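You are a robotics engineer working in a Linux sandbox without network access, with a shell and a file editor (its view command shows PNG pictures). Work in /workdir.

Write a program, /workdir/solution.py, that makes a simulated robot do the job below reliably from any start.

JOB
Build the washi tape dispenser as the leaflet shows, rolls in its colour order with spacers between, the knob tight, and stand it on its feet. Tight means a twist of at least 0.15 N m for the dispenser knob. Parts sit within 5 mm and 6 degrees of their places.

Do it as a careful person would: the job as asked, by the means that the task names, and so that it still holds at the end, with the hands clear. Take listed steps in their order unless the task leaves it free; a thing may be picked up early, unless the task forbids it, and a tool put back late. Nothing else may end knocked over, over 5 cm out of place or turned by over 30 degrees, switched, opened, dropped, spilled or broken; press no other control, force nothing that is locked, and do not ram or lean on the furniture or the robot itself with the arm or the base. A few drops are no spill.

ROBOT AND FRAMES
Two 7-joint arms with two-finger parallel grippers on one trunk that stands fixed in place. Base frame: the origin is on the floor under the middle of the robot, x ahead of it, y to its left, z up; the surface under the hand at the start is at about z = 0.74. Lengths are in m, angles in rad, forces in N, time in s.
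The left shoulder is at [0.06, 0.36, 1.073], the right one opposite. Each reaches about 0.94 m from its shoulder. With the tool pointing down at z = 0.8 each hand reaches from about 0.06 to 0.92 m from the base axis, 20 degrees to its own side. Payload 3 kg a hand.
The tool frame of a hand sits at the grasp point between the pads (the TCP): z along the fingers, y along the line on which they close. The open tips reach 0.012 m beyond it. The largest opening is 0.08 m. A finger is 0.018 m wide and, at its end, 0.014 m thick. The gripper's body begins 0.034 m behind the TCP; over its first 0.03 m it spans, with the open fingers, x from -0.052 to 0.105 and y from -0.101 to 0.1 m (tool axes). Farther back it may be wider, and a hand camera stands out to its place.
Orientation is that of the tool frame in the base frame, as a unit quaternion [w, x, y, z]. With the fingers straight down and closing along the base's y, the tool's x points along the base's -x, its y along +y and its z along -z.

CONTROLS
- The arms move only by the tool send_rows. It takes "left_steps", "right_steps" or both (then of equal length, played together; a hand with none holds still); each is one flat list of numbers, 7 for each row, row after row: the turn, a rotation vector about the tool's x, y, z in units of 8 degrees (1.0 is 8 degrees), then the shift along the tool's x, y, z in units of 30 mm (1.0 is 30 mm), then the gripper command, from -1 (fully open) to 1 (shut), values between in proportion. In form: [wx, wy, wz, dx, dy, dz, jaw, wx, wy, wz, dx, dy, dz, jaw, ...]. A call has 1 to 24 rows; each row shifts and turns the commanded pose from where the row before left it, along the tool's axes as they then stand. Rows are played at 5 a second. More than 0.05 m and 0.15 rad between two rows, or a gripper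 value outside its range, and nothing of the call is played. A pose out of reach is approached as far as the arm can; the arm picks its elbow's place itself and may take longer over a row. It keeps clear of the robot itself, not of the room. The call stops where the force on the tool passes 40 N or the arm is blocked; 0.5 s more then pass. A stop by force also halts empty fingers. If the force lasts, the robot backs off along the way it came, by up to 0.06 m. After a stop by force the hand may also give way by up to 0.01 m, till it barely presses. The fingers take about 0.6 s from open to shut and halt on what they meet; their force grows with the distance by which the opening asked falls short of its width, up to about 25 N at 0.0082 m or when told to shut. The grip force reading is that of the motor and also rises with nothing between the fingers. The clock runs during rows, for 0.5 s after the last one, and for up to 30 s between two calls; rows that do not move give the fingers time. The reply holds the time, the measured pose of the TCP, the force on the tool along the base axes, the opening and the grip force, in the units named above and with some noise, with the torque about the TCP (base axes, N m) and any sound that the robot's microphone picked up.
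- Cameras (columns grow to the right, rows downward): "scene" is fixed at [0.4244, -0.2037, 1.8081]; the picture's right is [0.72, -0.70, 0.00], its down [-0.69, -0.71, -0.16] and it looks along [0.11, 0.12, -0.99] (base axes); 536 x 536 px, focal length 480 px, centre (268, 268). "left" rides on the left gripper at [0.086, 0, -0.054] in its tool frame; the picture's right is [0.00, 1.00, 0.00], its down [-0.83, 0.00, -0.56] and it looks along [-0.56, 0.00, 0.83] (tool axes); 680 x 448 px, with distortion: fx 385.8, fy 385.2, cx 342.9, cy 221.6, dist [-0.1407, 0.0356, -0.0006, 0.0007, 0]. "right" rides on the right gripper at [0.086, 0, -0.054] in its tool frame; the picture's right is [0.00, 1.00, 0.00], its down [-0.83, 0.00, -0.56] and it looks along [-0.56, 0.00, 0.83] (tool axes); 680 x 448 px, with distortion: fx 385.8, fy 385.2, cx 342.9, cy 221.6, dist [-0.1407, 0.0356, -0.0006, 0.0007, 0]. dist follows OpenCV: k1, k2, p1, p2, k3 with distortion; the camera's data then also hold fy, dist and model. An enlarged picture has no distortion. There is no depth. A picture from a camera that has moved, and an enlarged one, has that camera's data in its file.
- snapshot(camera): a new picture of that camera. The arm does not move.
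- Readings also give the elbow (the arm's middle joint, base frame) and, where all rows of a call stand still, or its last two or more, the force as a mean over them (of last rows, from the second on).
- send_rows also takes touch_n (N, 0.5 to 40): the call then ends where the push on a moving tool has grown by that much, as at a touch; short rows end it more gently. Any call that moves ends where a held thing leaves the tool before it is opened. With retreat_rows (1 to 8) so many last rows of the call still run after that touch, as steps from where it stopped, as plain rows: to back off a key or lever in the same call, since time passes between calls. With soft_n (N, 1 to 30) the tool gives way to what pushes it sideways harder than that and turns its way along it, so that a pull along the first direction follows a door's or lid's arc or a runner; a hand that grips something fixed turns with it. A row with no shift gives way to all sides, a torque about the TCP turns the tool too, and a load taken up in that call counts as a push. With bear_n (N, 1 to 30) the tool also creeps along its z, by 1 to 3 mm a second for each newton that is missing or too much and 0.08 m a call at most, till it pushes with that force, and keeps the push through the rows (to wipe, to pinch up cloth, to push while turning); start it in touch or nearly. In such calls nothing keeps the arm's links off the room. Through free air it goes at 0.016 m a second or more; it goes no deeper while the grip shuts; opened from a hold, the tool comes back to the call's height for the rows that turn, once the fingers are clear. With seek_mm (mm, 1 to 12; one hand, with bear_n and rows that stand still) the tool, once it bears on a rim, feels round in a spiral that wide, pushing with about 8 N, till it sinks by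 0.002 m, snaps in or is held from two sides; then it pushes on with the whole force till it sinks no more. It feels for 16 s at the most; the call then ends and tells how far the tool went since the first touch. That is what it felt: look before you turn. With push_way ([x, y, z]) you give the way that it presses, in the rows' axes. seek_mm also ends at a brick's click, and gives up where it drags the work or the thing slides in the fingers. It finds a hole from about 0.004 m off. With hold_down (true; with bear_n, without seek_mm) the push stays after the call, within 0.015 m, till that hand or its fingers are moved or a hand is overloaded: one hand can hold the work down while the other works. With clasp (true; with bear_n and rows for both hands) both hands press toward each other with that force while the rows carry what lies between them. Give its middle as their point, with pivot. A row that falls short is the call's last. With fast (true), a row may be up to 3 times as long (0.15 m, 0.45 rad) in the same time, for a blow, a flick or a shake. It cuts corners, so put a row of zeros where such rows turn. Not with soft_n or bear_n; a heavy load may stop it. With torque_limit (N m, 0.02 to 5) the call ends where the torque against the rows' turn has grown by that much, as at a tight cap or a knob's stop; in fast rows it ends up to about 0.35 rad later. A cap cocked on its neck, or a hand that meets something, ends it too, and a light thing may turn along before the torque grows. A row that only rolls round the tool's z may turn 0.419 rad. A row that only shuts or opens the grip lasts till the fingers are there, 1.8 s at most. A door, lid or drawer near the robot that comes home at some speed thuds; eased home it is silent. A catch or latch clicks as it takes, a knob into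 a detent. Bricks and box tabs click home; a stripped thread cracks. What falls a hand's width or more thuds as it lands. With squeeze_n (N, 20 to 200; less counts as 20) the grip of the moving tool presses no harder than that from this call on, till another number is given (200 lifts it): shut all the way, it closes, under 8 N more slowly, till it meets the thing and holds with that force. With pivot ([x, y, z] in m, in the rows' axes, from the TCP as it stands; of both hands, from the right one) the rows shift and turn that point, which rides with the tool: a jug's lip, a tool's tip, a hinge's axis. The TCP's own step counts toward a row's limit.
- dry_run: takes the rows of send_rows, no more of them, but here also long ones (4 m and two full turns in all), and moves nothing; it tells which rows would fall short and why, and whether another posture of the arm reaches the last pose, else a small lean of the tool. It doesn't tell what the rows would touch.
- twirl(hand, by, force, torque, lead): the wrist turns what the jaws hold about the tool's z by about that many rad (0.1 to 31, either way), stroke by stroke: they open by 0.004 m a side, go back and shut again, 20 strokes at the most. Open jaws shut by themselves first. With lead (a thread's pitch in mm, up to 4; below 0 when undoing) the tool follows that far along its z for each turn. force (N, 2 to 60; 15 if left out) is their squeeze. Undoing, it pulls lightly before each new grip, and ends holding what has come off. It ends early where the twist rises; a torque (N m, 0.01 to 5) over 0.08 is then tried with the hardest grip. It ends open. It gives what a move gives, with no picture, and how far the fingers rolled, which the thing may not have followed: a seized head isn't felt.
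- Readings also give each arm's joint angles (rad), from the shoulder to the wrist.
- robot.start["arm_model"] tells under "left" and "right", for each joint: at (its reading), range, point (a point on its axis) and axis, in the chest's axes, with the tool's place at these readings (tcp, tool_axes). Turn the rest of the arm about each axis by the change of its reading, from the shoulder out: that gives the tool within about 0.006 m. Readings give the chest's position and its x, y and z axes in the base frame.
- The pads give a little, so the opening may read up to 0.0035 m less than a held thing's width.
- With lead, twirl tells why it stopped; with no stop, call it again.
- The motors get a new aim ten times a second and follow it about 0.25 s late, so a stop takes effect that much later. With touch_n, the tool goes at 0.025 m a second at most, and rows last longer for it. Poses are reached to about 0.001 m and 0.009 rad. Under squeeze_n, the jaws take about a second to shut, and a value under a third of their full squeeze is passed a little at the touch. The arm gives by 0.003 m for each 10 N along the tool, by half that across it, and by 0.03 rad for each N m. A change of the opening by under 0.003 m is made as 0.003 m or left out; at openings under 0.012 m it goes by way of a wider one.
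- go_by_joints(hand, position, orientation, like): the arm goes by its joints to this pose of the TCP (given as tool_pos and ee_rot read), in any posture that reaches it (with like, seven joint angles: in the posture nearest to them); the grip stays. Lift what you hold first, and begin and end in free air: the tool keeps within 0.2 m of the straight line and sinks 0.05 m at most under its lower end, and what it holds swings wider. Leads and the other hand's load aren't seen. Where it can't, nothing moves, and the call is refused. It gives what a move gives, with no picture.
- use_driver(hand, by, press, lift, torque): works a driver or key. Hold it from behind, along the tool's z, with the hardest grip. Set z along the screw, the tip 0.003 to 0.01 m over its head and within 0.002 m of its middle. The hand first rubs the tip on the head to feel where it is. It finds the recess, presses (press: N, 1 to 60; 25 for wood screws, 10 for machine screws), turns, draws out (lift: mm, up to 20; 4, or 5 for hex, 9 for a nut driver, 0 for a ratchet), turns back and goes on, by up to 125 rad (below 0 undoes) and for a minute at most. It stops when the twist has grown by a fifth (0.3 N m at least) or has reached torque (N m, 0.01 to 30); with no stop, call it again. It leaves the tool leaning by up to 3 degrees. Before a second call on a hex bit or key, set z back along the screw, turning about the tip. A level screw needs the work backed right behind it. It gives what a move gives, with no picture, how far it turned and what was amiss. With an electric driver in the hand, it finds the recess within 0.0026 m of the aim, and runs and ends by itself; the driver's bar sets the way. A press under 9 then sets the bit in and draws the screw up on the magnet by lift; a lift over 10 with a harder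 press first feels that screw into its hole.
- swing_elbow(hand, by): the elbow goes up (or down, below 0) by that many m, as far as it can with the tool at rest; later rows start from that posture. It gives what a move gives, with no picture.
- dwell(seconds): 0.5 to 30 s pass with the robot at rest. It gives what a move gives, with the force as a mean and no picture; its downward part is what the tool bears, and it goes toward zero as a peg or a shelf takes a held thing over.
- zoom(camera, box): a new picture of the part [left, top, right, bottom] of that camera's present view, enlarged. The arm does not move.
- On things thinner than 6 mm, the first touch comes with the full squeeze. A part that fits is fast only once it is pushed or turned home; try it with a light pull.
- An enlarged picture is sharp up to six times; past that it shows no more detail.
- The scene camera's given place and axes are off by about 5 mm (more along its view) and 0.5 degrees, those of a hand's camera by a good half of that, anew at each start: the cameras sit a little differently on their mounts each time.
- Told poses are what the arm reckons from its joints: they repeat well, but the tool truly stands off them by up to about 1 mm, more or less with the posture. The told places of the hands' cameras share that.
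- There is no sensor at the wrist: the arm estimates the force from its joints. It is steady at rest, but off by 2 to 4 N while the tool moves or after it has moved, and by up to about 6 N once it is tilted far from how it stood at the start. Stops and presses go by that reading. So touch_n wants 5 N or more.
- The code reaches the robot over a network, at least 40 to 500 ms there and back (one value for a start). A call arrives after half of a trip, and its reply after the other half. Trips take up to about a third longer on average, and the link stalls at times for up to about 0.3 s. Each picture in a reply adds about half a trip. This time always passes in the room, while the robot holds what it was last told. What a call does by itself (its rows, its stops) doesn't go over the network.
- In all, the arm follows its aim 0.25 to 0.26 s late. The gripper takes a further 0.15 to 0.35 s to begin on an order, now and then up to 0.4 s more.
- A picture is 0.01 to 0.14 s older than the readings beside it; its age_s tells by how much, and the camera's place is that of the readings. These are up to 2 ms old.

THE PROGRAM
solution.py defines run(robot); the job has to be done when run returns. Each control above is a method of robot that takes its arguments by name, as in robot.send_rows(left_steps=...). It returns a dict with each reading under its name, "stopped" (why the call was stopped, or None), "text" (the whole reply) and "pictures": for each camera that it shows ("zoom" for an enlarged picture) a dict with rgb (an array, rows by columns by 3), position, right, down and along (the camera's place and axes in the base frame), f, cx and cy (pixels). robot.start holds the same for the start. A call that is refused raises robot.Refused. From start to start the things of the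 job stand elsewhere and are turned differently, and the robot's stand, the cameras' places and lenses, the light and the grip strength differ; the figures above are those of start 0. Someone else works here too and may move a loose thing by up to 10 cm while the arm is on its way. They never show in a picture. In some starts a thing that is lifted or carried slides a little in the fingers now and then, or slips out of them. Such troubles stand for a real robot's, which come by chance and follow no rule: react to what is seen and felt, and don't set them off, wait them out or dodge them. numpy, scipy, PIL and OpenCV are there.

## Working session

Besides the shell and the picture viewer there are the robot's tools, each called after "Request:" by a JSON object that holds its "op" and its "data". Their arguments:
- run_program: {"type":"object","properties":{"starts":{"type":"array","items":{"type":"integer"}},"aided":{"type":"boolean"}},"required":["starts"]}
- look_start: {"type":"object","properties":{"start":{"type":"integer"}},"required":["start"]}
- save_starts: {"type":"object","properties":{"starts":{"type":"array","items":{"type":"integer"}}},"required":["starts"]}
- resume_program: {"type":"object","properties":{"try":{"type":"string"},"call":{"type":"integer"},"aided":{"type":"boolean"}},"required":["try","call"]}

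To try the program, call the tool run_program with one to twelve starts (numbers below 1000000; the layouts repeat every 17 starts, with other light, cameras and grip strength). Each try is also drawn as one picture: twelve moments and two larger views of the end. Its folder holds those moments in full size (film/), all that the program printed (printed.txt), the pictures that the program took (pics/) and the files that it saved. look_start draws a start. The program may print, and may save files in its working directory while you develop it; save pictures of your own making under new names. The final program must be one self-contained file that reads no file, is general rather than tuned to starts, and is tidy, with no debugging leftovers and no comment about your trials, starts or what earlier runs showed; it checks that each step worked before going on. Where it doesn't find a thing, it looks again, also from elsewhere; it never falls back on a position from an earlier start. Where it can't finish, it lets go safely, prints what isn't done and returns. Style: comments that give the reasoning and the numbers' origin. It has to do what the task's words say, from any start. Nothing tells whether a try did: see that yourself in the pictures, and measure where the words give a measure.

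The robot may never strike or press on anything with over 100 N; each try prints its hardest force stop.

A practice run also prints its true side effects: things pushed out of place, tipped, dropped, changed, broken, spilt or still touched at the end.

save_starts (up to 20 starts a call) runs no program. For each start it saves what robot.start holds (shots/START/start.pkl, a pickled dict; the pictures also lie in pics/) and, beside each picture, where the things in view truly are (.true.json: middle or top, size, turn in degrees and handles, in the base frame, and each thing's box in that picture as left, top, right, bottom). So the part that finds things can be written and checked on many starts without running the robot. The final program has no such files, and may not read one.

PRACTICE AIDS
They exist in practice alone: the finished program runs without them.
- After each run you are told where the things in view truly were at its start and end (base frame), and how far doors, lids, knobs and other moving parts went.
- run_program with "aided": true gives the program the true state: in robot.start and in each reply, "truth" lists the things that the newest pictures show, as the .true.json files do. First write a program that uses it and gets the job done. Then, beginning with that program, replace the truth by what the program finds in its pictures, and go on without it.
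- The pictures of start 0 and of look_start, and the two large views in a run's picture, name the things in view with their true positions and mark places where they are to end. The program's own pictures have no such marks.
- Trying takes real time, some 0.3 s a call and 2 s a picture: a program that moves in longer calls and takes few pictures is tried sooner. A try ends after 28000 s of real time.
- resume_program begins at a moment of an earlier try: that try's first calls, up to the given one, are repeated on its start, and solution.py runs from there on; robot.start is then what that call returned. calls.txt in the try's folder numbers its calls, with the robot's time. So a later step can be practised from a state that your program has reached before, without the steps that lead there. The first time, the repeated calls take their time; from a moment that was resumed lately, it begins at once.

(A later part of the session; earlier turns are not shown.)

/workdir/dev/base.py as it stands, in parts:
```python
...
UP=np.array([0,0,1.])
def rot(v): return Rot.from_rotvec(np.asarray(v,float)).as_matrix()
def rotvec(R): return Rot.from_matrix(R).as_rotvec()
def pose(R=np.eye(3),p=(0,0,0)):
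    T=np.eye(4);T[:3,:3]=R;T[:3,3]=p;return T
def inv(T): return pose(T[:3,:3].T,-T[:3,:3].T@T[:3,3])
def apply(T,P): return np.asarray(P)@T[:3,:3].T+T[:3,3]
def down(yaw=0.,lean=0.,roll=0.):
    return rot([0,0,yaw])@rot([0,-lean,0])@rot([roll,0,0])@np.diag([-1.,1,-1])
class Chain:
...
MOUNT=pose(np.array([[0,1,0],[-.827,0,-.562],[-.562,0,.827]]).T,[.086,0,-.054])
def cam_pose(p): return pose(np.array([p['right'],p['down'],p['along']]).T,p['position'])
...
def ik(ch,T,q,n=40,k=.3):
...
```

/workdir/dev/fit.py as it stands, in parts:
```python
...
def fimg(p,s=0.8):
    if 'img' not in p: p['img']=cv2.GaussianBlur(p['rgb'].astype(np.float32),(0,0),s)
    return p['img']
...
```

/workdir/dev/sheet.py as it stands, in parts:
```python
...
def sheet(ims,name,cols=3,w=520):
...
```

View /workdir/view/a.png

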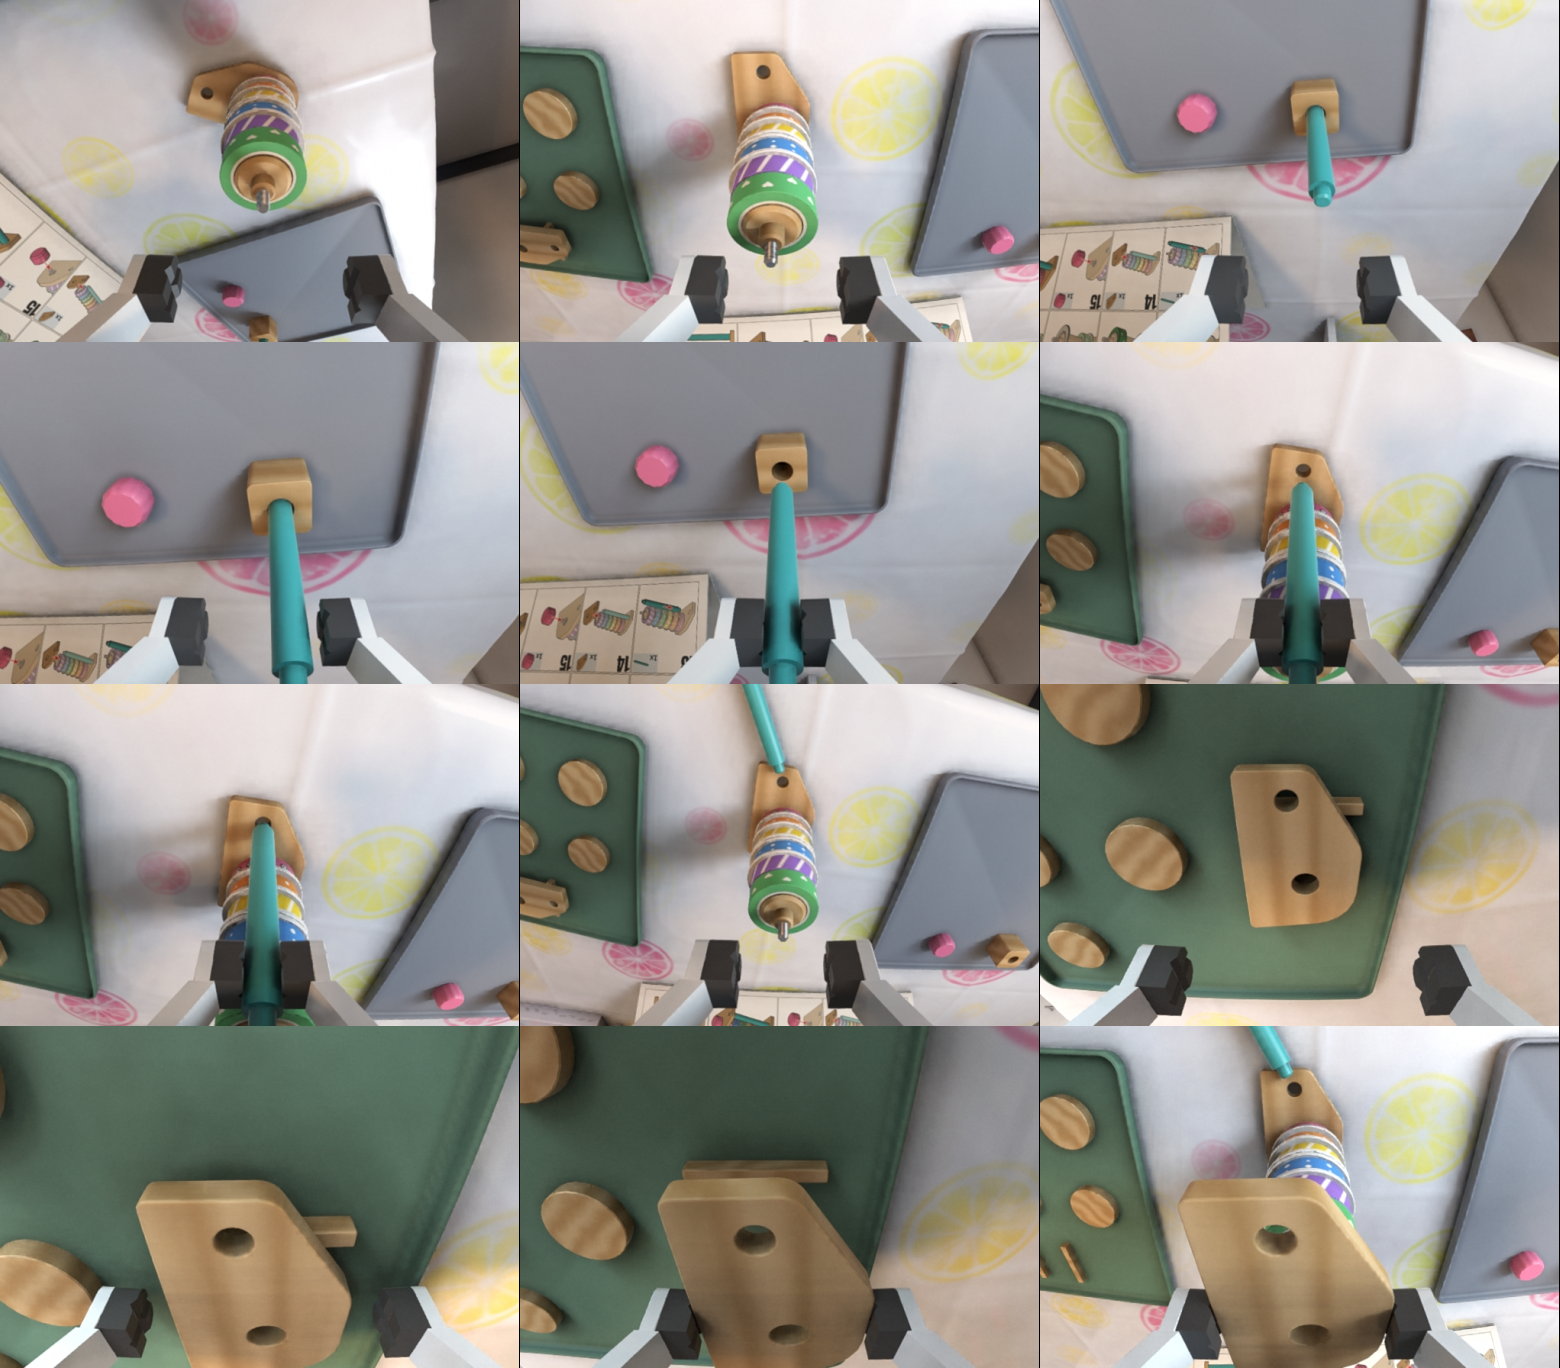

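```bash
cd /workdir/dev && cat > t.py <<'EOF'
from base import *; from sheet import *
l4=pickle.load(open(f'/workdir/runs/004_start1/log.pkl','rb'))
l5=pickle.load(open(f'/workdir/runs/005_start1/log.pkl','rb'))
sheet([l[3]['rgb'] for l in l5[12:17]+l4[:7]],'a')
for l in l4+l5:
    T=cam_pose(l[3]);print(l[0],l[1],l[2][:3,3],(T[:3,3]-apply(l[2],MOUNT[:3,3]))*1e3)
EOF
python t.py
```

```text
held left [0.5864 0.3666 0.7992] [-0.3847 -0.3153  0.9449]
over left [0.5462 0.0951 0.8997] [-0.9165 -0.1532  1.2569]
on left [0.545  0.096  0.8461] [-0.8004 -0.012   1.0008]
after left [0.5448 0.0953 0.9203] [-0.6004 -0.212   0.5008]
held right [ 0.5292 -0.087   0.7996] [-0.892   1.6486  0.7726]
over right [0.5436 0.0992 0.8995] [-0.6081  0.9445  1.0282]
on right [0.5441 0.0967 0.847 ] [-0.7081  1.4445  0.6282]
after right [0.5441 0.098  0.9196] [-0.8777  1.5277  0.517 ]
held left [0.4998 0.439  0.8005] [-0.7937 -0.1837  1.0721]
over left [0.545  0.0951 0.9008] [-0.7922 -0.1157  0.1725]
held right [ 0.5209 -0.1658  0.8001] [-0.7931  1.2007  0.5715]
over right [0.5442 0.098  0.8999] [-0.8778  0.9798  1.1172]
after right [0.5442 0.0975 0.9196] [-0.9176  1.3519  0.5569]
held left [0.5062 0.3589 0.8001] [-0.4082  0.1082  1.4282]
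over left [0.5449 0.0954 0.8997] [-0.7005 -0.236   0.8998]
after left [0.545  0.0958 0.9194] [-0.5856 -0.1521  1.6449]
stack left [0.545  0.0951 0.9191] [-0.8038 -0.3614  1.0799]
stack2 left [0.5299 0.1002 0.9004] [-0.6005 -0.036   0.5998]
rail left [0.6638 0.4234 0.9205] [-0.7717 -0.0478  0.5902]
rail0 left [0.6635 0.4236 0.8534] [-1.3189 -0.332   0.7579]
railheld left [0.6637 0.4232 0.9001] [-0.8012 -0.092   0.8996]
railover left [0.5019 0.0865 0.8679] [-0.9273  0.1053  0.8584]
railin left [0.5009 0.0867 0.8545] [-0.5973 -0.1637  0.9583]
railafter left [0.501  0.0873 0.9298] [-0.7174  0.0739  1.372 ]
side right [ 0.6827 -0.184   0.8207] [-0.496   1.9972  0.3033]
side0 right [ 0.6837 -0.1832  0.7631] [-0.6733  1.5311  0.2463]
sideheld right [ 0.6818 -0.1837  0.7978] [-0.3976  1.8204  0.6112]
sideover right [0.5364 0.0945 0.8959] [-0.1255  1.4546 -0.0149]
sidein right [0.5377 0.095  0.8676] [-1.0776  1.5     0.317 ]
sideafter right [0.5372 0.0956 0.9298] [-0.8256  1.6632  0.6849]
knob left [0.6733 0.3287 0.8307] [-0.6398 -0.3557  0.5582]
knobheld left [0.6723 0.3291 0.8007] [-0.2431 -0.4534  0.6569]
knobover left [0.5449 0.0953 0.9055] [-0.5925 -0.1201  0.8724]
```

View /workdir/view/a.png

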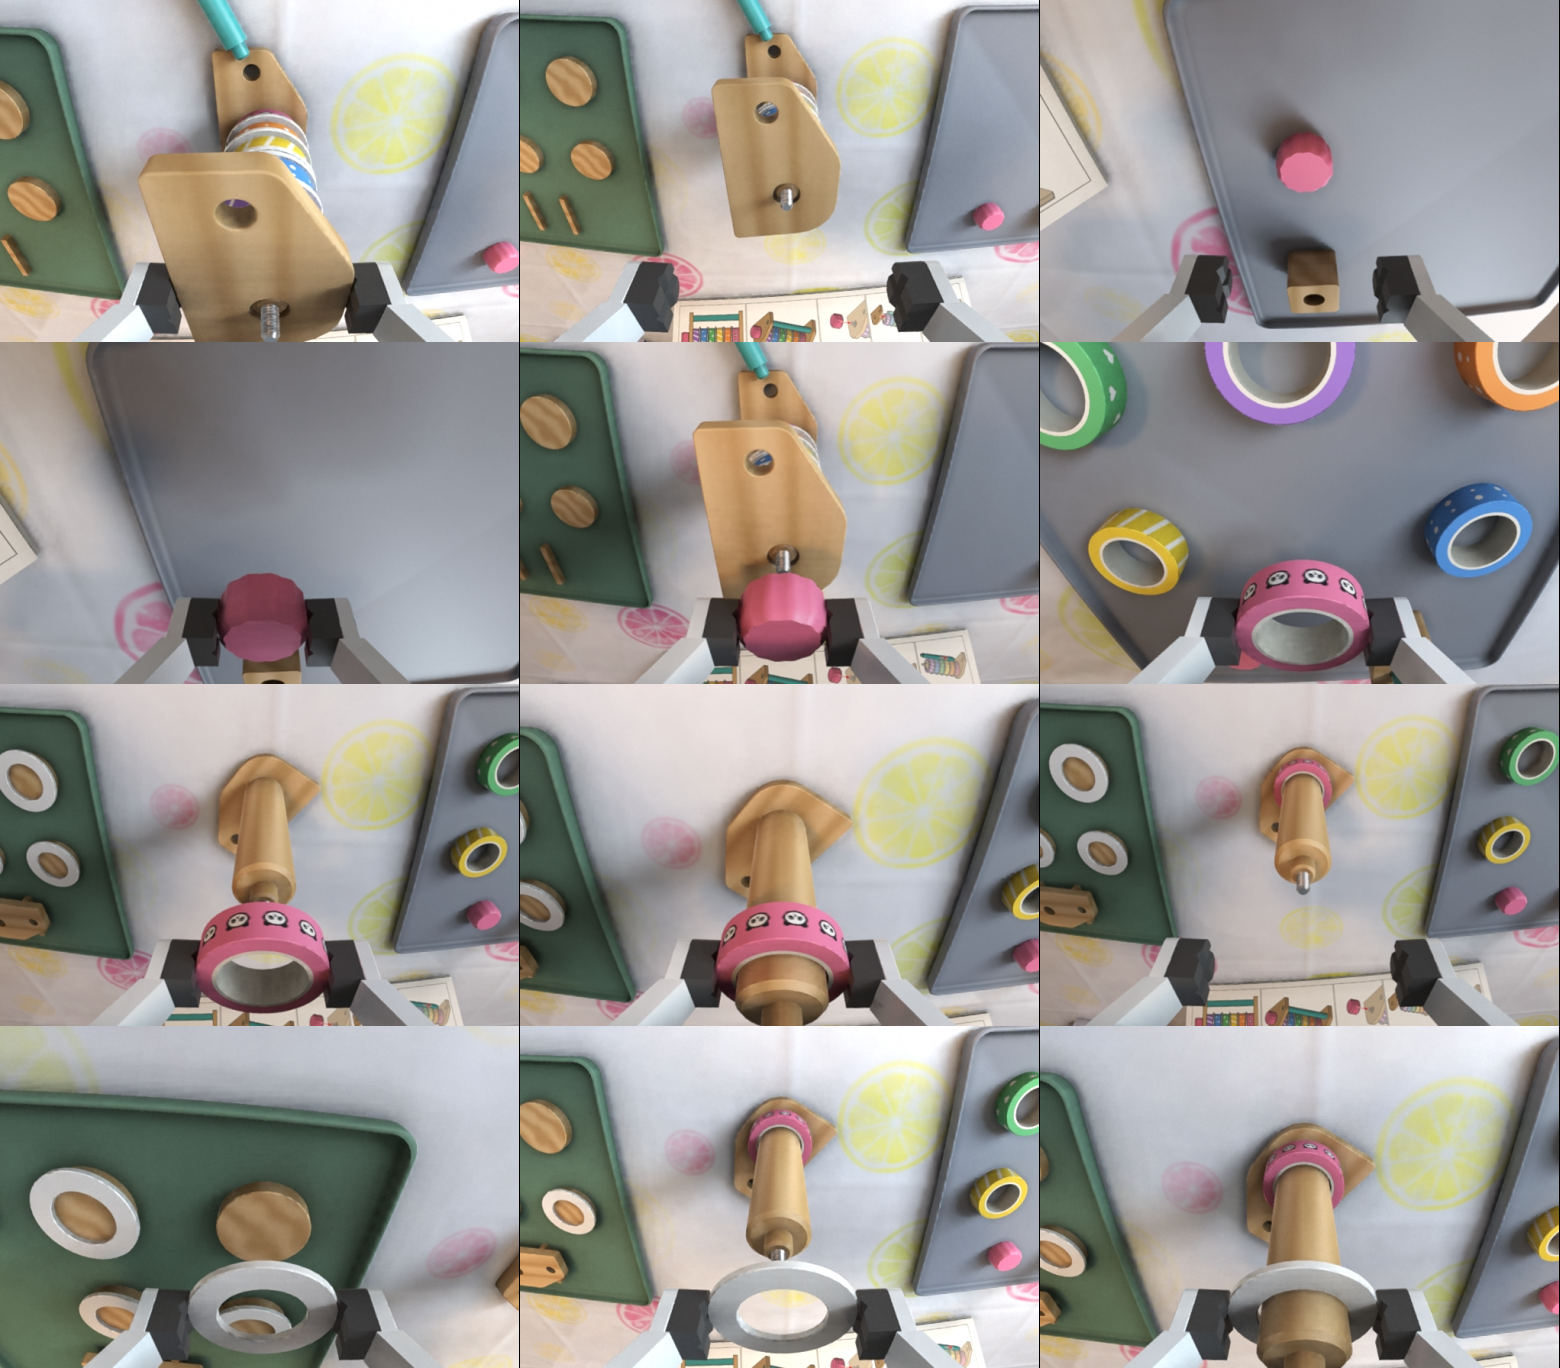

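```bash
cd /workdir/dev && time python m2.py; cat > t.py <<'EOF'
from base import *
log=pickle.load(open(f'/workdir/runs/003_start1/log.pkl','rb'))
for i,l in enumerate(log):
    T=cam_pose(l[3]);print(i,l[0],l[1],l[2][:3,3],np.degrees(np.arctan2(-l[2][1,0],-l[2][0,0])).round(),(T[:3,3]-apply(l[2],MOUNT[:3,3]))*1e3, l[3]['f'],l[3]['rgb'].shape,l[3].get('age_s'))
EOF
python t.py
```

```text
29
right 0 cam [ 0.242  -2.8412  3.5826 -3.1493 -2.2148  3.4698] r [24.7603 15.2226] z 755.0521306267275 
 [-0.5279  2.8745 -0.6924  2.1838 -0.6093  2.4768 -0.9948  2.7778 -0.9777  1.99  ] 
 [0.1  0.12 0.21 0.28 0.18 0.13 0.21 0.12 0.23 0.16 0.16 0.11 0.15 0.11 0.11 0.13 0.11 0.09 0.11 0.16 0.11 0.1  0.1  0.21 0.22 0.07 0.19 0.21 0.23] 0.14696849983286128
right 1 cam [ 0.3126 -3.1815  3.5435 -4.8141 -2.1882  3.6158] r [24.7285 15.2162] z 754.65569613472 
 [ 0.2103  1.5976  0.1404  0.9211  0.1089  0.9918 -0.3971  1.5106 -0.1832  0.554 ] 
 [0.35 0.18 0.2  0.31 0.18 0.1  0.28 0.18 0.06 0.2  0.21 0.16 0.15 0.12 0.12 0.08 0.15 0.13 0.16 0.2  0.19 0.11 0.11 0.19 0.21 0.11 0.18 0.2  0.32] 0.1657493968126971
29
left 0 cam [-0.0554 -1.3507 -0.7762 -4.0112  0.3043 -4.3151] r [21.8091 16.3973] z 760.4526732747186 
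 [ 0.202  -0.6623  0.7448 -1.2057  0.4385 -1.5195 -0.2283 -0.5349  0.0583 -1.1345  0.5334 -1.0597] 
 [0.17 0.14 0.1  0.08 0.11 0.12 0.18 0.12 0.15 0.13 0.06 0.09 0.08 0.18 0.27 0.29 0.14 0.25 0.1  0.08 1.68 0.1  0.22 0.1  0.17 1.35 0.33 0.15 0.95] 0.14185876953940874
left 1 cam [-0.4048 -1.6669 -0.9578 -4.9434  0.8322 -3.5287] r [21.8029 16.4035] z 759.5504849244559 
 [ 0.7753 -0.5622  1.5088 -1.2912  0.9659 -1.5395  0.2274 -0.5017  0.6528 -1.0687  1.0266 -0.984 ] 
 [0.14 0.09 0.08 0.13 0.09 0.13 0.2  0.06 0.1  0.09 0.09 0.06 0.12 0.09 0.21 0.21 0.1  0.19 0.1  0.08 1.54 0.09 0.26 0.07 0.18 1.35 0.3  0.15 0.95] 0.1262047217297371
0 side right [ 0.7008 -0.1803  0.8469] -0.0 [-0.7869  1.0681  0.8459] 385.8 (448, 680, 3) 0.094
1 side_z right [ 0.7008 -0.1803  0.8469] -0.0 [-0.7869  1.0681  0.8459] 684.5 (449, 680, 3) 0.079
2 side right [ 0.6886 -0.1631  0.8459] 70.0 [-0.8549  1.1804  0.8823] 385.8 (448, 680, 3) 0.101
3 side_z right [ 0.6886 -0.1631  0.8459] 70.0 [-0.8549  1.1804  0.9823] 674.5 (449, 680, 3) 0.083
4 side right [ 0.6887 -0.1949  0.8465] -70.0 [-0.274   1.6285  0.4869] 385.8 (448, 680, 3) 0.1
5 side_z right [ 0.6887 -0.1949  0.8465] -70.0 [-0.274   1.5285  0.5869] 685.0 (449, 680, 3) 0.105
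6 side right [ 0.7323 -0.1791  0.8336] -0.0 [-0.7489  1.313   0.5193] 385.8 (448, 680, 3) 0.106
7 side_z right [ 0.7323 -0.1791  0.8336] -0.0 [-0.7489  1.313   0.6193] 681.4 (449, 680, 3) 0.101
8 side right [ 0.6826 -0.1864  0.8466] 90.0 [-0.6388  1.1052  0.5928] 385.8 (448, 680, 3) 0.077
9 side_z right [ 0.6826 -0.1864  0.8466] 90.0 [-0.7388  1.1052  0.5928] 671.5 (449, 680, 3) 0.092
10 spacer right [ 0.5455 -0.0881  0.8431] -0.0 [-1.2446  1.6197  0.443 ] 385.8 (448, 680, 3) 0.074
11 spacer_z right [ 0.5455 -0.0881  0.8431] -0.0 [-1.2446  1.6197  0.543 ] 1171.2 (449, 680, 3) 0.09
12 spacer right [ 0.5346 -0.072   0.8432] 70.0 [-0.6549  1.1337  0.5974] 385.8 (448, 680, 3) 0.075
13 spacer_z right [ 0.5346 -0.072   0.8432] 70.0 [-0.6549  1.1337  0.6974] 1168.2 (449, 680, 3) 0.103
14 spacer right [ 0.5353 -0.1037  0.8431] -70.0 [-0.8106  1.4298  0.5412] 385.8 (448, 680, 3) 0.097
15 spacer_z right [ 0.5353 -0.1037  0.8431] -70.0 [-0.8106  1.4298  0.5412] 1179.4 (449, 680, 3) 0.105
16 spacer right [ 0.5796 -0.087   0.8308] -0.0 [-0.7485  1.229   0.5192] 385.8 (448, 680, 3) 0.079
17 spacer_z right [ 0.5796 -0.087   0.8308] -0.0 [-0.7485  1.229   0.6192] 1168.2 (449, 680, 3) 0.097
18 spacer right [ 0.5216 -0.075   0.8439] -60.0 [-0.6614  1.3666  0.4352] 385.8 (448, 680, 3) 0.076
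19 spacer_z right [ 0.5216 -0.075   0.8439] -60.0 [-0.6614  1.3666  0.5352] 1179.4 (449, 680, 3) 0.095
20 axle right [0.546  0.0899 0.9335] -0.0 [-0.7  1.6  0.7] 385.8 (448, 680, 3) 0.092
21 axle_z right [0.546  0.0899 0.9335] -0.0 [-0.7  1.6  0.7] 1421.8 (449, 680, 3) 0.074
22 axle right [0.5529 0.0803 0.9336] 70.0 [-0.6957  1.0035  0.5176] 385.8 (448, 680, 3) 0.104
23 axle_z right [0.5529 0.0803 0.9336] 70.0 [-0.6957  1.0035  0.6176] 1422.9 (449, 680, 3) 0.076
24 axle right [0.5528 0.0996 0.9336] -70.0 [-0.618   1.6255  0.4835] 385.8 (448, 680, 3) 0.101
25 axle_z right [0.5528 0.0996 0.9336] -70.0 [-0.518   1.6255  0.4835] 1422.9 (449, 680, 3) 0.083
26 axle right [0.571  0.0993 0.9319] 30.0 [-0.5983  1.6023  0.9901] 385.8 (448, 680, 3) 0.09
27 axle_z right [0.571  0.0993 0.9319] 30.0 [-0.5983  1.6023  0.9901] 1421.8 (449, 680, 3) 0.075
28 axle right [0.521  0.0691 0.9225] 30.0 [-0.8403  1.1744  0.3792] 385.8 (448, 680, 3) 0.099
29 axle_z right [0.521  0.0691 0.9225] 30.0 [-0.8403  1.1744  0.3792] 1409.9 (449, 680, 3) 0.094
30 roll left [0.5314 0.2795 0.8412] -0.0 [-0.7926 -0.4878  1.0729] 385.8 (448, 680, 3) 0.094
31 roll_z left [0.5314 0.2795 0.8412] -0.0 [-0.7926 -0.4878  1.0729] 1170.4 (449, 680, 3) 0.096
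32 roll left [0.5193 0.2959 0.8408] 70.0 [-0.3564 -0.3609  1.    ] 385.8 (448, 680, 3) 0.082
33 roll_z left [0.5193 0.2959 0.8408] 70.0 [-0.4564 -0.2609  1.1   ] 1170.4 (449, 680, 3) 0.097
34 roll left [0.5203 0.264  0.841 ] -70.0 [-0.7723  0.1415  0.8397] 385.8 (448, 680, 3) 0.104
35 roll_z left [0.5203 0.264  0.841 ] -70.0 [-0.6723  0.1415  0.8397] 1161.5 (449, 680, 3) 0.089
36 roll left [0.5629 0.2797 0.8282] -0.0 [-0.6101 -0.1094  1.0021] 385.8 (448, 680, 3) 0.102
37 roll_z left [0.5629 0.2797 0.8282] -0.0 [-0.6101 -0.1094  1.1021] 1179.4 (449, 680, 3) 0.097
38 roll left [0.4991 0.2797 0.8419] -0.0 [-0.8045 -0.4409  1.0331] 385.8 (448, 680, 3) 0.102
39 roll_z left [0.4991 0.2797 0.8419] -0.0 [-0.8045 -0.4409  1.0331] 1178.6 (449, 680, 3) 0.087
40 knob left [0.6459 0.3302 0.9345] 0.0 [-0.3847 -0.1077  1.0445] 385.8 (448, 680, 3) 0.092
41 knob_z left [0.6459 0.3302 0.9345] 0.0 [-0.3847 -0.1077  1.0445] 2302.7 (449, 680, 3) 0.084
42 knob left [0.7007 0.3542 0.9311] 40.0 [-0.6095 -0.0595  1.1955] 385.8 (448, 680, 3) 0.104
43 knob_z left [0.7007 0.3542 0.9311] 40.0 [-0.6095  0.0405  1.2955] 2302.7 (449, 680, 3) 0.086
44 knob left [0.6091 0.3655 0.9201] -30.0 [-0.7499 -0.126   0.6018] 385.8 (448, 680, 3) 0.09
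45 knob_z left [0.6091 0.3655 0.9201] -30.0 [-0.7499 -0.126   0.6018] 2305.6 (449, 680, 3) 0.085
46 rail left [0.6524 0.425  0.9375] -0.0 [-0.8 -0.1  0.9] 385.8 (448, 680, 3) 0.107
47 rail_z left [0.6524 0.425  0.9375] -0.0 [-0.9 -0.1  0.9] 1786.3 (449, 680, 3) 0.092
48 rail left [0.6597 0.4145 0.9379] 70.0 [-0.4752 -0.1691  0.8036] 385.8 (448, 680, 3) 0.075
49 rail_z left [0.6597 0.4145 0.9379] 70.0 [-0.4752 -0.1691  0.8036] 1805.6 (449, 680, 3) 0.1
50 rail left [0.6598 0.435  0.9372] -70.0 [-0.7367  0.0319  0.9136] 385.8 (448, 680, 3) 0.086
51 rail_z left [0.6598 0.435  0.9372] -70.0 [-0.8367  0.1319  0.9136] 1786.3 (449, 680, 3) 0.104
52 rail left [0.6223 0.4249 0.9254] 0.0 [-0.6457 -0.1403  1.1311] 385.8 (448, 680, 3) 0.104
53 rail_z left [0.6223 0.4249 0.9254] 0.0 [-0.6457 -0.1403  1.2311] 1786.3 (449, 680, 3) 0.099
real	0m5.322s
user	0m8.006s
sys	0m0.474s
```

```bash
cd /workdir/dev && cat > t.py <<'EOF'
from base import *; from sheet import *
import json,glob
for i in range(17):
    best=max((json.load(open(f)) for f in glob.glob(f'/workdir/shots/{i}/pics/*.true.json')),key=lambda j:len(j if isinstance(j,list) else j['things']))
    best=best if isinstance(best,list) else best['things']
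    s=pickle.load(open(f'/workdir/shots/{i}/start.pkl','rb'))
    m=[]
    for c in('left','right'):
        p=s['pictures'][c];q=s[c+'_ee_rot'];T=pose(Rot.from_quat([*q[1:],q[0]]).as_matrix(),s[c+'_tool_pos'])
        M=inv(T)@cam_pose(p);m.append((M[:3,3]*1e3).round(1).tolist()+np.degrees(rotvec(MOUNT[:3,:3].T@M[:3,:3])).round(2).tolist()+[p['f']])
    print(i,[t['name'].split()[0] for t in best if 'roll' in t['name']],m)
print(best[0])
sheet([pickle.load(open(f'/workdir/shots/{i}/start.pkl','rb'))['pictures'][c]['rgb'] for i in (2,3,4,5,6,7,9,10) for c in ('left','right')],'a',4,480)
EOF
python t.py
```

```text
0 ['pink', 'orange', 'yellow', 'green', 'blue', 'purple'] [[86.5, -0.3, -54.9, -0.01, 0.07, 0.03, 385.8], [87.1, 0.6, -54.4, 0.02, 0.07, 0.0, 385.8]]
1 ['pink', 'orange', 'yellow', 'green', 'blue', 'purple'] [[86.4, -0.2, -54.9, 0.03, -0.07, -0.02, 385.8], [86.8, 1.4, -54.6, 0.03, -0.03, 0.06, 385.8]]
2 ['pink', 'orange', 'yellow', 'green', 'blue', 'purple'] [[86.1, -0.4, -55.1, 0.07, 0.03, -0.05, 385.8], [87.7, 0.2, -54.3, -0.01, 0.06, -0.03, 385.8]]
3 ['pink', 'orange', 'yellow', 'green', 'blue', 'purple'] [[86.4, -0.4, -54.9, 0.04, 0.04, -0.04, 385.8], [87.6, -0.3, -54.7, 0.02, 0.03, -0.01, 385.8]]
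4 ['pink', 'orange', 'yellow', 'green', 'blue', 'purple'] [[86.7, 0.4, -54.9, 0.01, -0.1, -0.01, 385.8], [86.3, 1.3, -54.9, -0.0, -0.03, -0.03, 385.8]]
5 ['pink', 'orange', 'yellow', 'green', 'blue', 'purple'] [[86.1, 0.4, -54.9, 0.08, -0.1, 0.13, 385.8], [85.1, 0.6, -54.4, 0.07, -0.05, 0.06, 385.8]]
6 ['pink', 'orange', 'yellow', 'green', 'blue', 'purple'] [[86.0, 0.7, -54.9, -0.02, 0.07, -0.06, 385.8], [84.6, -0.4, -54.9, -0.02, 0.09, -0.04, 385.8]]
7 ['pink', 'orange', 'yellow', 'green', 'blue', 'purple'] [[86.0, -0.8, -54.8, -0.09, 0.03, 0.08, 385.8], [87.9, -0.3, -54.5, -0.08, 0.03, 0.06, 385.8]]
8 ['pink', 'orange', 'yellow', 'green', 'blue', 'purple'] [[86.3, -0.1, -55.0, -0.0, -0.02, -0.03, 385.8], [87.3, 0.7, -54.3, -0.03, -0.02, -0.02, 385.8]]
9 ['pink', 'orange', 'yellow', 'green', 'blue', 'purple'] [[85.8, -0.4, -54.9, -0.04, 0.03, -0.03, 385.8], [86.7, -0.5, -54.6, -0.06, 0.02, -0.03, 385.8]]
10 ['pink', 'orange', 'yellow', 'green', 'blue', 'purple'] [[86.0, 0.1, -54.7, -0.01, -0.04, -0.03, 385.8], [85.4, 0.3, -54.6, -0.03, -0.06, 0.01, 385.8]]
11 ['pink', 'orange', 'yellow', 'green', 'blue', 'purple'] [[86.0, -0.4, -55.1, 0.07, 0.1, -0.01, 385.8], [87.2, -1.3, -54.7, 0.09, 0.12, -0.05, 385.8]]
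12 ['pink', 'orange', 'yellow', 'green', 'blue', 'purple'] [[86.8, -0.1, -54.9, 0.01, -0.03, -0.03, 385.8], [86.7, 1.1, -54.8, 0.0, 0.04, -0.07, 385.8]]
13 ['pink', 'orange', 'yellow', 'green', 'blue', 'purple'] [[85.7, -0.3, -54.9, -0.07, -0.02, -0.11, 385.8], [87.0, -1.1, -54.3, -0.07, -0.04, -0.12, 385.8]]
14 ['pink', 'orange', 'yellow', 'green', 'blue', 'purple'] [[85.9, -0.2, -54.4, -0.0, 0.04, -0.02, 385.8], [86.4, -1.1, -54.3, 0.0, 0.05, 0.01, 385.8]]
15 ['pink', 'orange', 'yellow', 'green', 'blue', 'purple'] [[86.2, 0.5, -55.0, -0.02, 0.02, 0.06, 385.8], [85.1, 0.4, -54.4, -0.06, -0.01, 0.1, 385.8]]
16 ['pink', 'orange', 'yellow', 'green', 'blue', 'purple'] [[86.5, 0.5, -54.7, -0.12, -0.01, 0.02, 385.8], [85.3, 0.8, -54.7, -0.08, 0.06, 0.02, 385.8]]
{'name': 'dispenser axle', 'centre': [0.712, 0.131, 0.808], 'size': [0.056, 0.089, 0.136], 'yaw': -6.0, 'tilt': 0, 'foot_top_z': [0.74, 0.876], 'box': [198, 253, 234, 311]}
```

View /workdir/view/a.png

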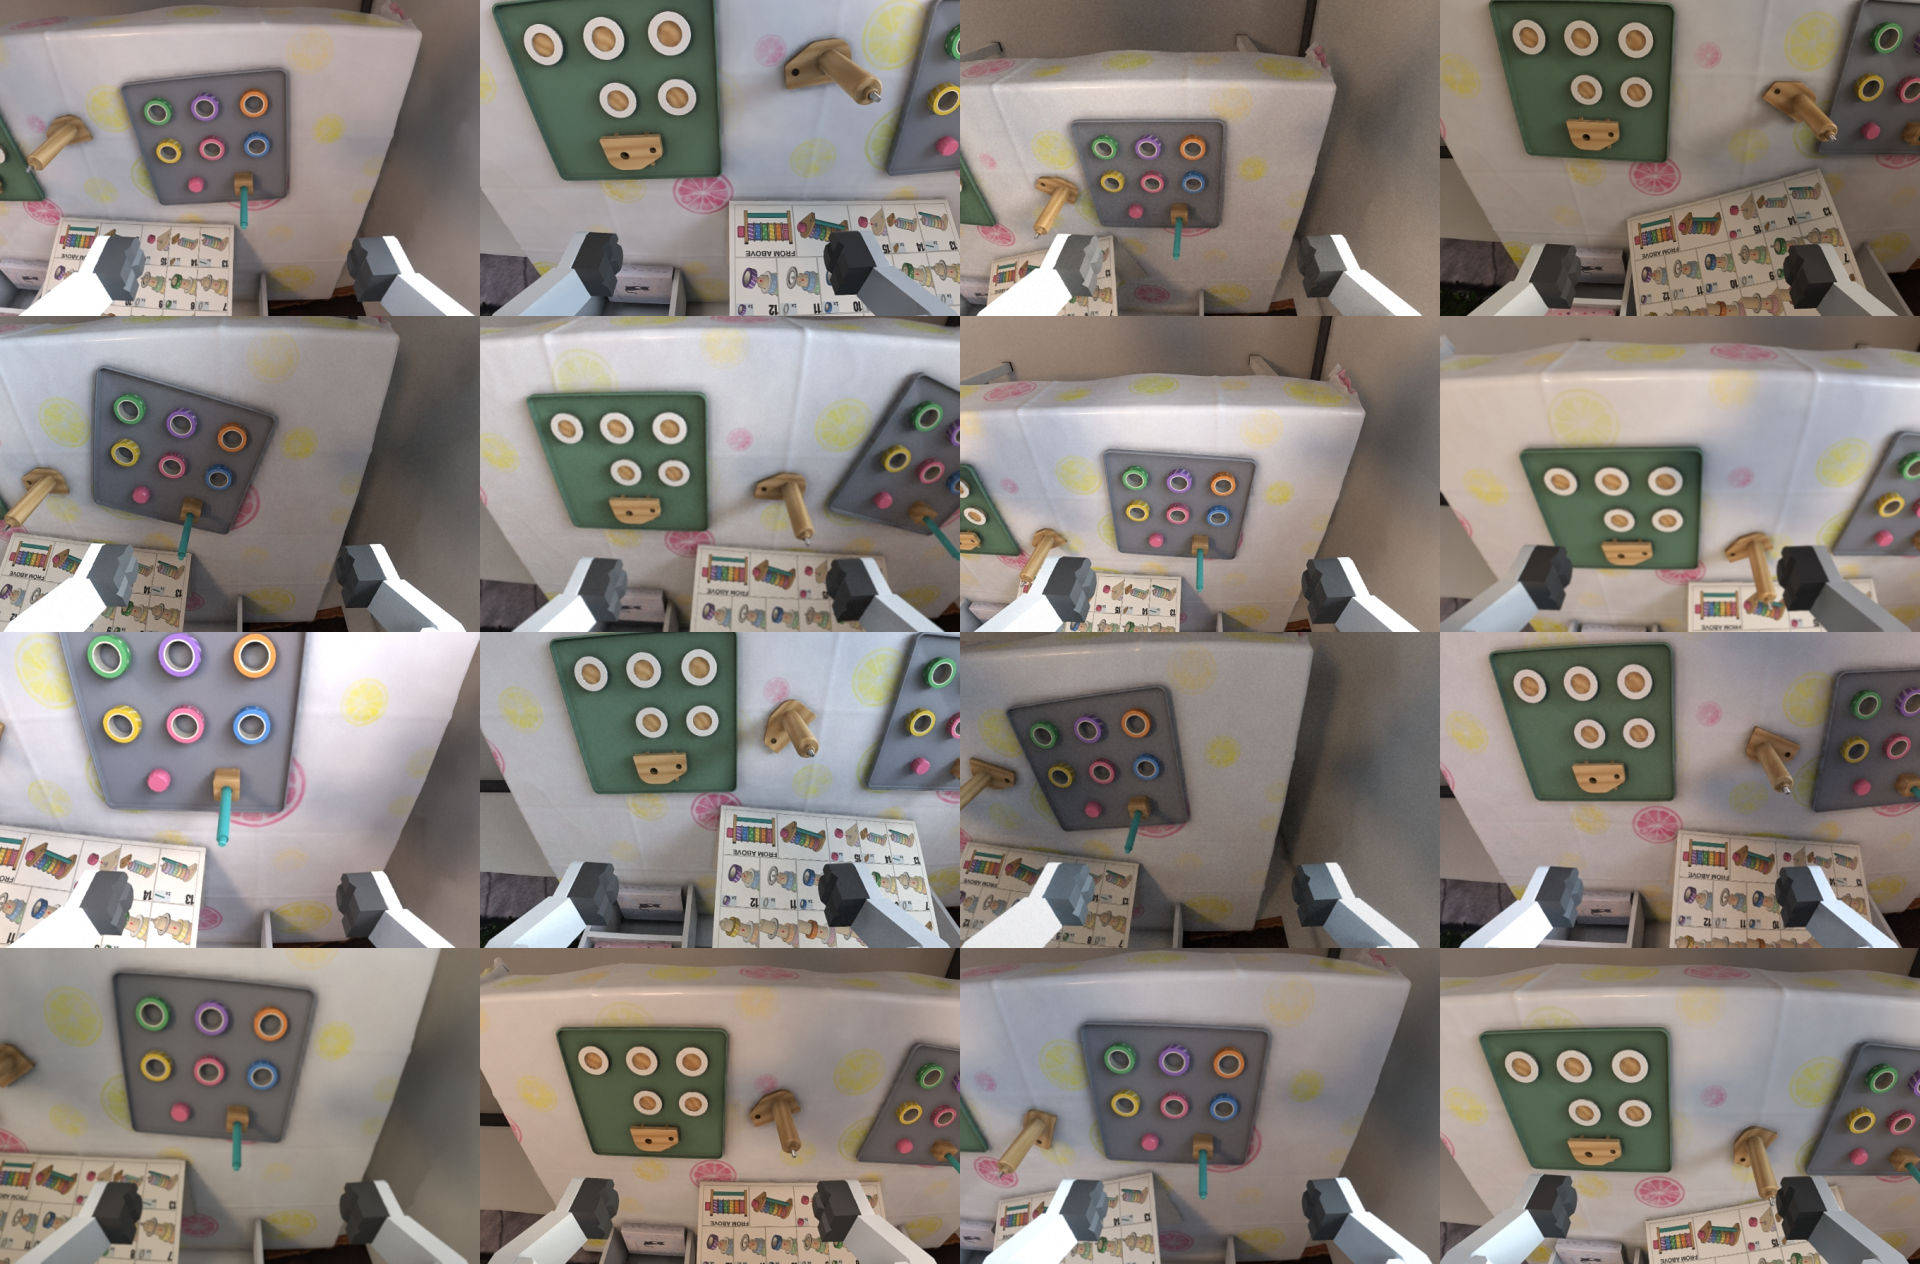

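```bash
cd /workdir/dev && cat > col.py <<'EOF'
from fit import *
import json,glob,collections
D=collections.defaultdict(list)
for i in range(17):
    s=pickle.load(open(f'/workdir/shots/{i}/start.pkl','rb'))
    for c in('left','right'):
        j=json.load(open(glob.glob(f'/workdir/shots/{i}/pics/*{c}.true.json')[0]));j=j if isinstance(j,list) else j['things']
        p=s['pictures'][c];im=fimg(p)
        for t in j:
            n=t['name'];C=np.array(t['centre']);b=t['box']
            if b[0]<5 or b[2]>675 or b[1]<5 or b[3]>330: continue
            m=np.zeros(im.shape[:2],bool);m[b[1]:b[3],b[0]:b[2]]=1
            px=im[m];h=cv2.cvtColor(px[None]/255,cv2.COLOR_RGB2HSV)[0]
            if 'spacer disc' in n: k=h[:,2]>np.percentile(h[:,2],75)
            elif 'tray' in n: k=h[:,2]<np.percentile(h[:,2],50)
            else: k=h[:,1]>np.percentile(h[:,1],75 if 'side' not in n else 55)
            med=np.median(px[k],0);D[n].append(cv2.cvtColor(med[None,None]/255,cv2.COLOR_RGB2HSV)[0,0])
        px=im[:300].reshape(-1,3);h=cv2.cvtColor(px[None]/255,cv2.COLOR_RGB2HSV)[0];k=h[:,2]>np.percentile(h[:,2],70);med=np.median(px[k],0)
        D['cloth'].append(cv2.cvtColor(med[None,None]/255,cv2.COLOR_RGB2HSV)[0,0]);D['clothrgb'].append(med/med.mean())
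for n,v in D.items():
    v=np.array(v);print(n,len(v),v.min(0).round(2),np.median(v,0).round(2),v.max(0).round(2))
EOF
python col.py
```

```text
Traceback (most recent call last):
  File "/workdir/dev/col.py", line 10, in <module>
    n=t['name'];C=np.array(t['centre']);b=t['box']
                                          ~^^^^^^^
KeyError: 'box'
```

```bash
cd /workdir/dev && sed -i "s/b=t\['box'\]/b=t.get('box',[0,0,0,0])/" col.py && python col.py; cat /workdir/runs/003_start1/pics/*001*.json | head -40
```

```text
dispenser axle 15 [25.64  0.39  0.39] [30.89  0.45  0.45] [36.34  0.58  0.55]
pink washi roll 23 [336.92   0.43   0.46] [344.36   0.46   0.65] [352.45   0.53   0.97]
orange washi roll 16 [23.46  0.63  0.58] [25.02  0.66  0.74] [28.36  0.68  0.89]
yellow washi roll 31 [39.28  0.58  0.41] [46.05  0.65  0.63] [53.58  0.73  0.96]
green washi roll 25 [104.21   0.35   0.33] [129.4    0.39   0.52] [139.06   0.43   0.72]
blue washi roll 16 [211.45   0.47   0.39] [213.61   0.52   0.54] [216.11   0.55   0.91]
purple washi roll 17 [262.65   0.34   0.42] [273.36   0.37   0.62] [284.38   0.41   0.82]
tape rail 6 [173.35   0.53   0.31] [180.86   0.55   0.49] [183.06   0.58   0.79]
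dispenser knob 28 [337.     0.47   0.35] [345.45   0.52   0.6 ] [352.47   0.59   0.93]
cloth 34 [7.46 0.01 0.57] [190.64   0.05   0.74] [351.82   0.21   0.97]
clothrgb 34 [0.94 0.97 0.89] [1.02 0.99 0.99] [1.12 1.01 1.05]
spacer disc 81 [4.49 0.   0.66] [28.09  0.09  0.8 ] [352.62   0.25   0.9 ]
dispenser side 15 [26.44  0.42  0.53] [31.34  0.48  0.65] [35.62  0.59  0.81]
grey tape tray 5 [20.61  0.03  0.29] [247.96   0.05   0.36] [339.23   0.08   0.45]
green spacer tray 3 [94.71  0.17  0.32] [116.49   0.18   0.33] [123.16   0.21   0.36]cat: '/workdir/runs/003_start1/pics/*001*.json': No such file or directory
```

```bash
cd /workdir/dev && df -h /workdir | tail -1 && cat > su2.py <<'EOF'
from base import *
s=pickle.load(open('/workdir/shots/0/start.pkl','rb'))
ch=Chain(s['arm_model']['left'],np.array(s['chest position']))
print(ch.lim.T, np.array(s['arm_model']['right']['range']).T)
az=np.radians(-30)
def path(r,p0,p1,lean):
    ax=np.array([.06+r*np.cos(az),.36+r*np.sin(az),.74])
    out=[]
    for f in np.linspace(0,1,7):
        d=az-np.radians(p0+(p1-p0)*f);t=np.array([np.cos(d),np.sin(d),0]);a=f*np.pi/2
        Q=rot(np.cross(UP,t)*a);G=pose(down(d,np.radians(lean)),-.03*t+[0,0,.143])
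        c=Q@(-.03*t+[0,0,.07]);piv=ax-c*[1,1,0]
        out.append(pose(Q,piv)@G)
    return out
for lean in (50,58):
  for r in (.58,.68,.74,.80):
    print('lean',lean,'r',r)
    for p0 in (45,60,75,90):
        row=[]
        for p1 in (75,90,105,120,135):
            Ts=path(r,p0,p1,lean);q=ch.q0.copy();yaw=-30-p0
            for f in(.25,.5,.75,1): q,_=ik(ch,pose(down(np.radians(yaw*f),np.radians(lean*f)),Ts[0][:3,3]),q,8)
            m=(9,0)
            for T in Ts:
                q,e=ik(ch,T,q,25);mm=np.minimum(q-ch.lim[:,0],ch.lim[:,1]-q);mm[3]=q[3]-.48
                m=min(m,(round(mm.min(),2),mm.argmin()+1)) if e<.001 else (-1,0)
                if m[0]<0:break
            row.append('%5.2f/%d'%m)
        print('   p0',p0,*row)
EOF
time python su2.py
```

```text
/dev/vda        252G  1.6G   80G   2% /
[[-2.8623 -1.7279 -2.8623  0.1047 -2.8623 -0.576  -3.6477]
 [ 2.8623  1.7279  2.8623  3.0369  2.8623  3.1241  2.0769]] [[-2.8623 -1.7279 -2.8623  0.1047 -2.8623 -0.576  -3.6477]
 [ 2.8623  1.7279  2.8623  3.0369  2.8623  3.1241  2.0769]]
lean 50 r 0.58
   p0 45  0.56/6  0.56/6  0.56/6  0.56/6  0.56/6
   p0 60  0.63/2  0.63/2  0.63/2  0.63/2  0.63/2
   p0 75  0.69/2  0.69/2  0.69/2  0.69/2  0.69/2
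   p0 90  0.75/2  0.75/2  0.75/2  0.75/2  0.75/2
lean 50 r 0.68
   p0 45  0.55/4  0.63/2  0.63/2  0.63/2  0.63/2
   p0 60  0.56/4  0.62/2  0.62/2  0.62/2  0.62/2
   p0 75  0.56/4  0.65/2  0.65/2  0.65/2  0.65/2
   p0 90  0.56/4  0.65/2  0.65/2  0.65/2  0.65/2
lean 50 r 0.74
   p0 45 -1.00/0  0.49/4  0.59/2  0.59/2  0.59/2
   p0 60 -1.00/0  0.49/4  0.60/2  0.60/2  0.60/2
   p0 75 -1.00/0  0.49/4  0.60/2  0.60/2  0.60/2
   p0 90 -1.00/0  0.49/4  0.56/2  0.56/2  0.56/2
lean 50 r 0.8
   p0 45 -1.00/0 -1.00/0 -1.00/0  0.14/4  0.25/4
   p0 60 -1.00/0 -1.00/0  0.05/4  0.25/4  0.31/4
   p0 75 -1.00/0 -1.00/0  0.26/4  0.26/4  0.18/4
   p0 90 -1.00/0 -1.00/0 -1.00/0 -1.00/0 -1.00/0
lean 58 r 0.58
   p0 45  0.48/2  0.48/2  0.48/2  0.48/2  0.48/2
   p0 60  0.47/2  0.47/2  0.47/2  0.47/2  0.47/2
   p0 75  0.57/2  0.57/2  0.57/2  0.57/2  0.57/2
   p0 90  0.65/2  0.65/2  0.65/2  0.65/2  0.65/2
lean 58 r 0.68
   p0 45  0.45/2  0.45/2  0.45/2  0.45/2  0.45/2
   p0 60  0.49/2  0.49/2  0.49/2  0.49/2  0.49/2
   p0 75  0.57/2  0.57/2  0.57/2  0.57/2  0.57/2
   p0 90  0.59/2  0.59/2  0.59/2  0.59/2  0.59/2
lean 58 r 0.74
   p0 45 -1.00/0  0.43/2  0.43/2  0.43/2  0.43/2
   p0 60 -1.00/0  0.50/2  0.50/2  0.50/2  0.50/2
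   p0 75 -1.00/0  0.54/2  0.54/2  0.54/2  0.54/2
   p0 90 -1.00/0  0.51/2  0.51/2  0.51/2  0.51/2
lean 58 r 0.8
   p0 45 -1.00/0 -1.00/0 -1.00/0  0.25/4  0.27/4
   p0 60 -1.00/0 -1.00/0  0.18/4  0.27/4  0.28/4
   p0 75 -1.00/0 -1.00/0  0.27/4  0.22/4 -1.00/0
   p0 90 -1.00/0 -1.00/0 -1.00/0 -1.00/0 -1.00/0
real	0m4.180s
user	0m4.276s
sys	0m0.044s
```

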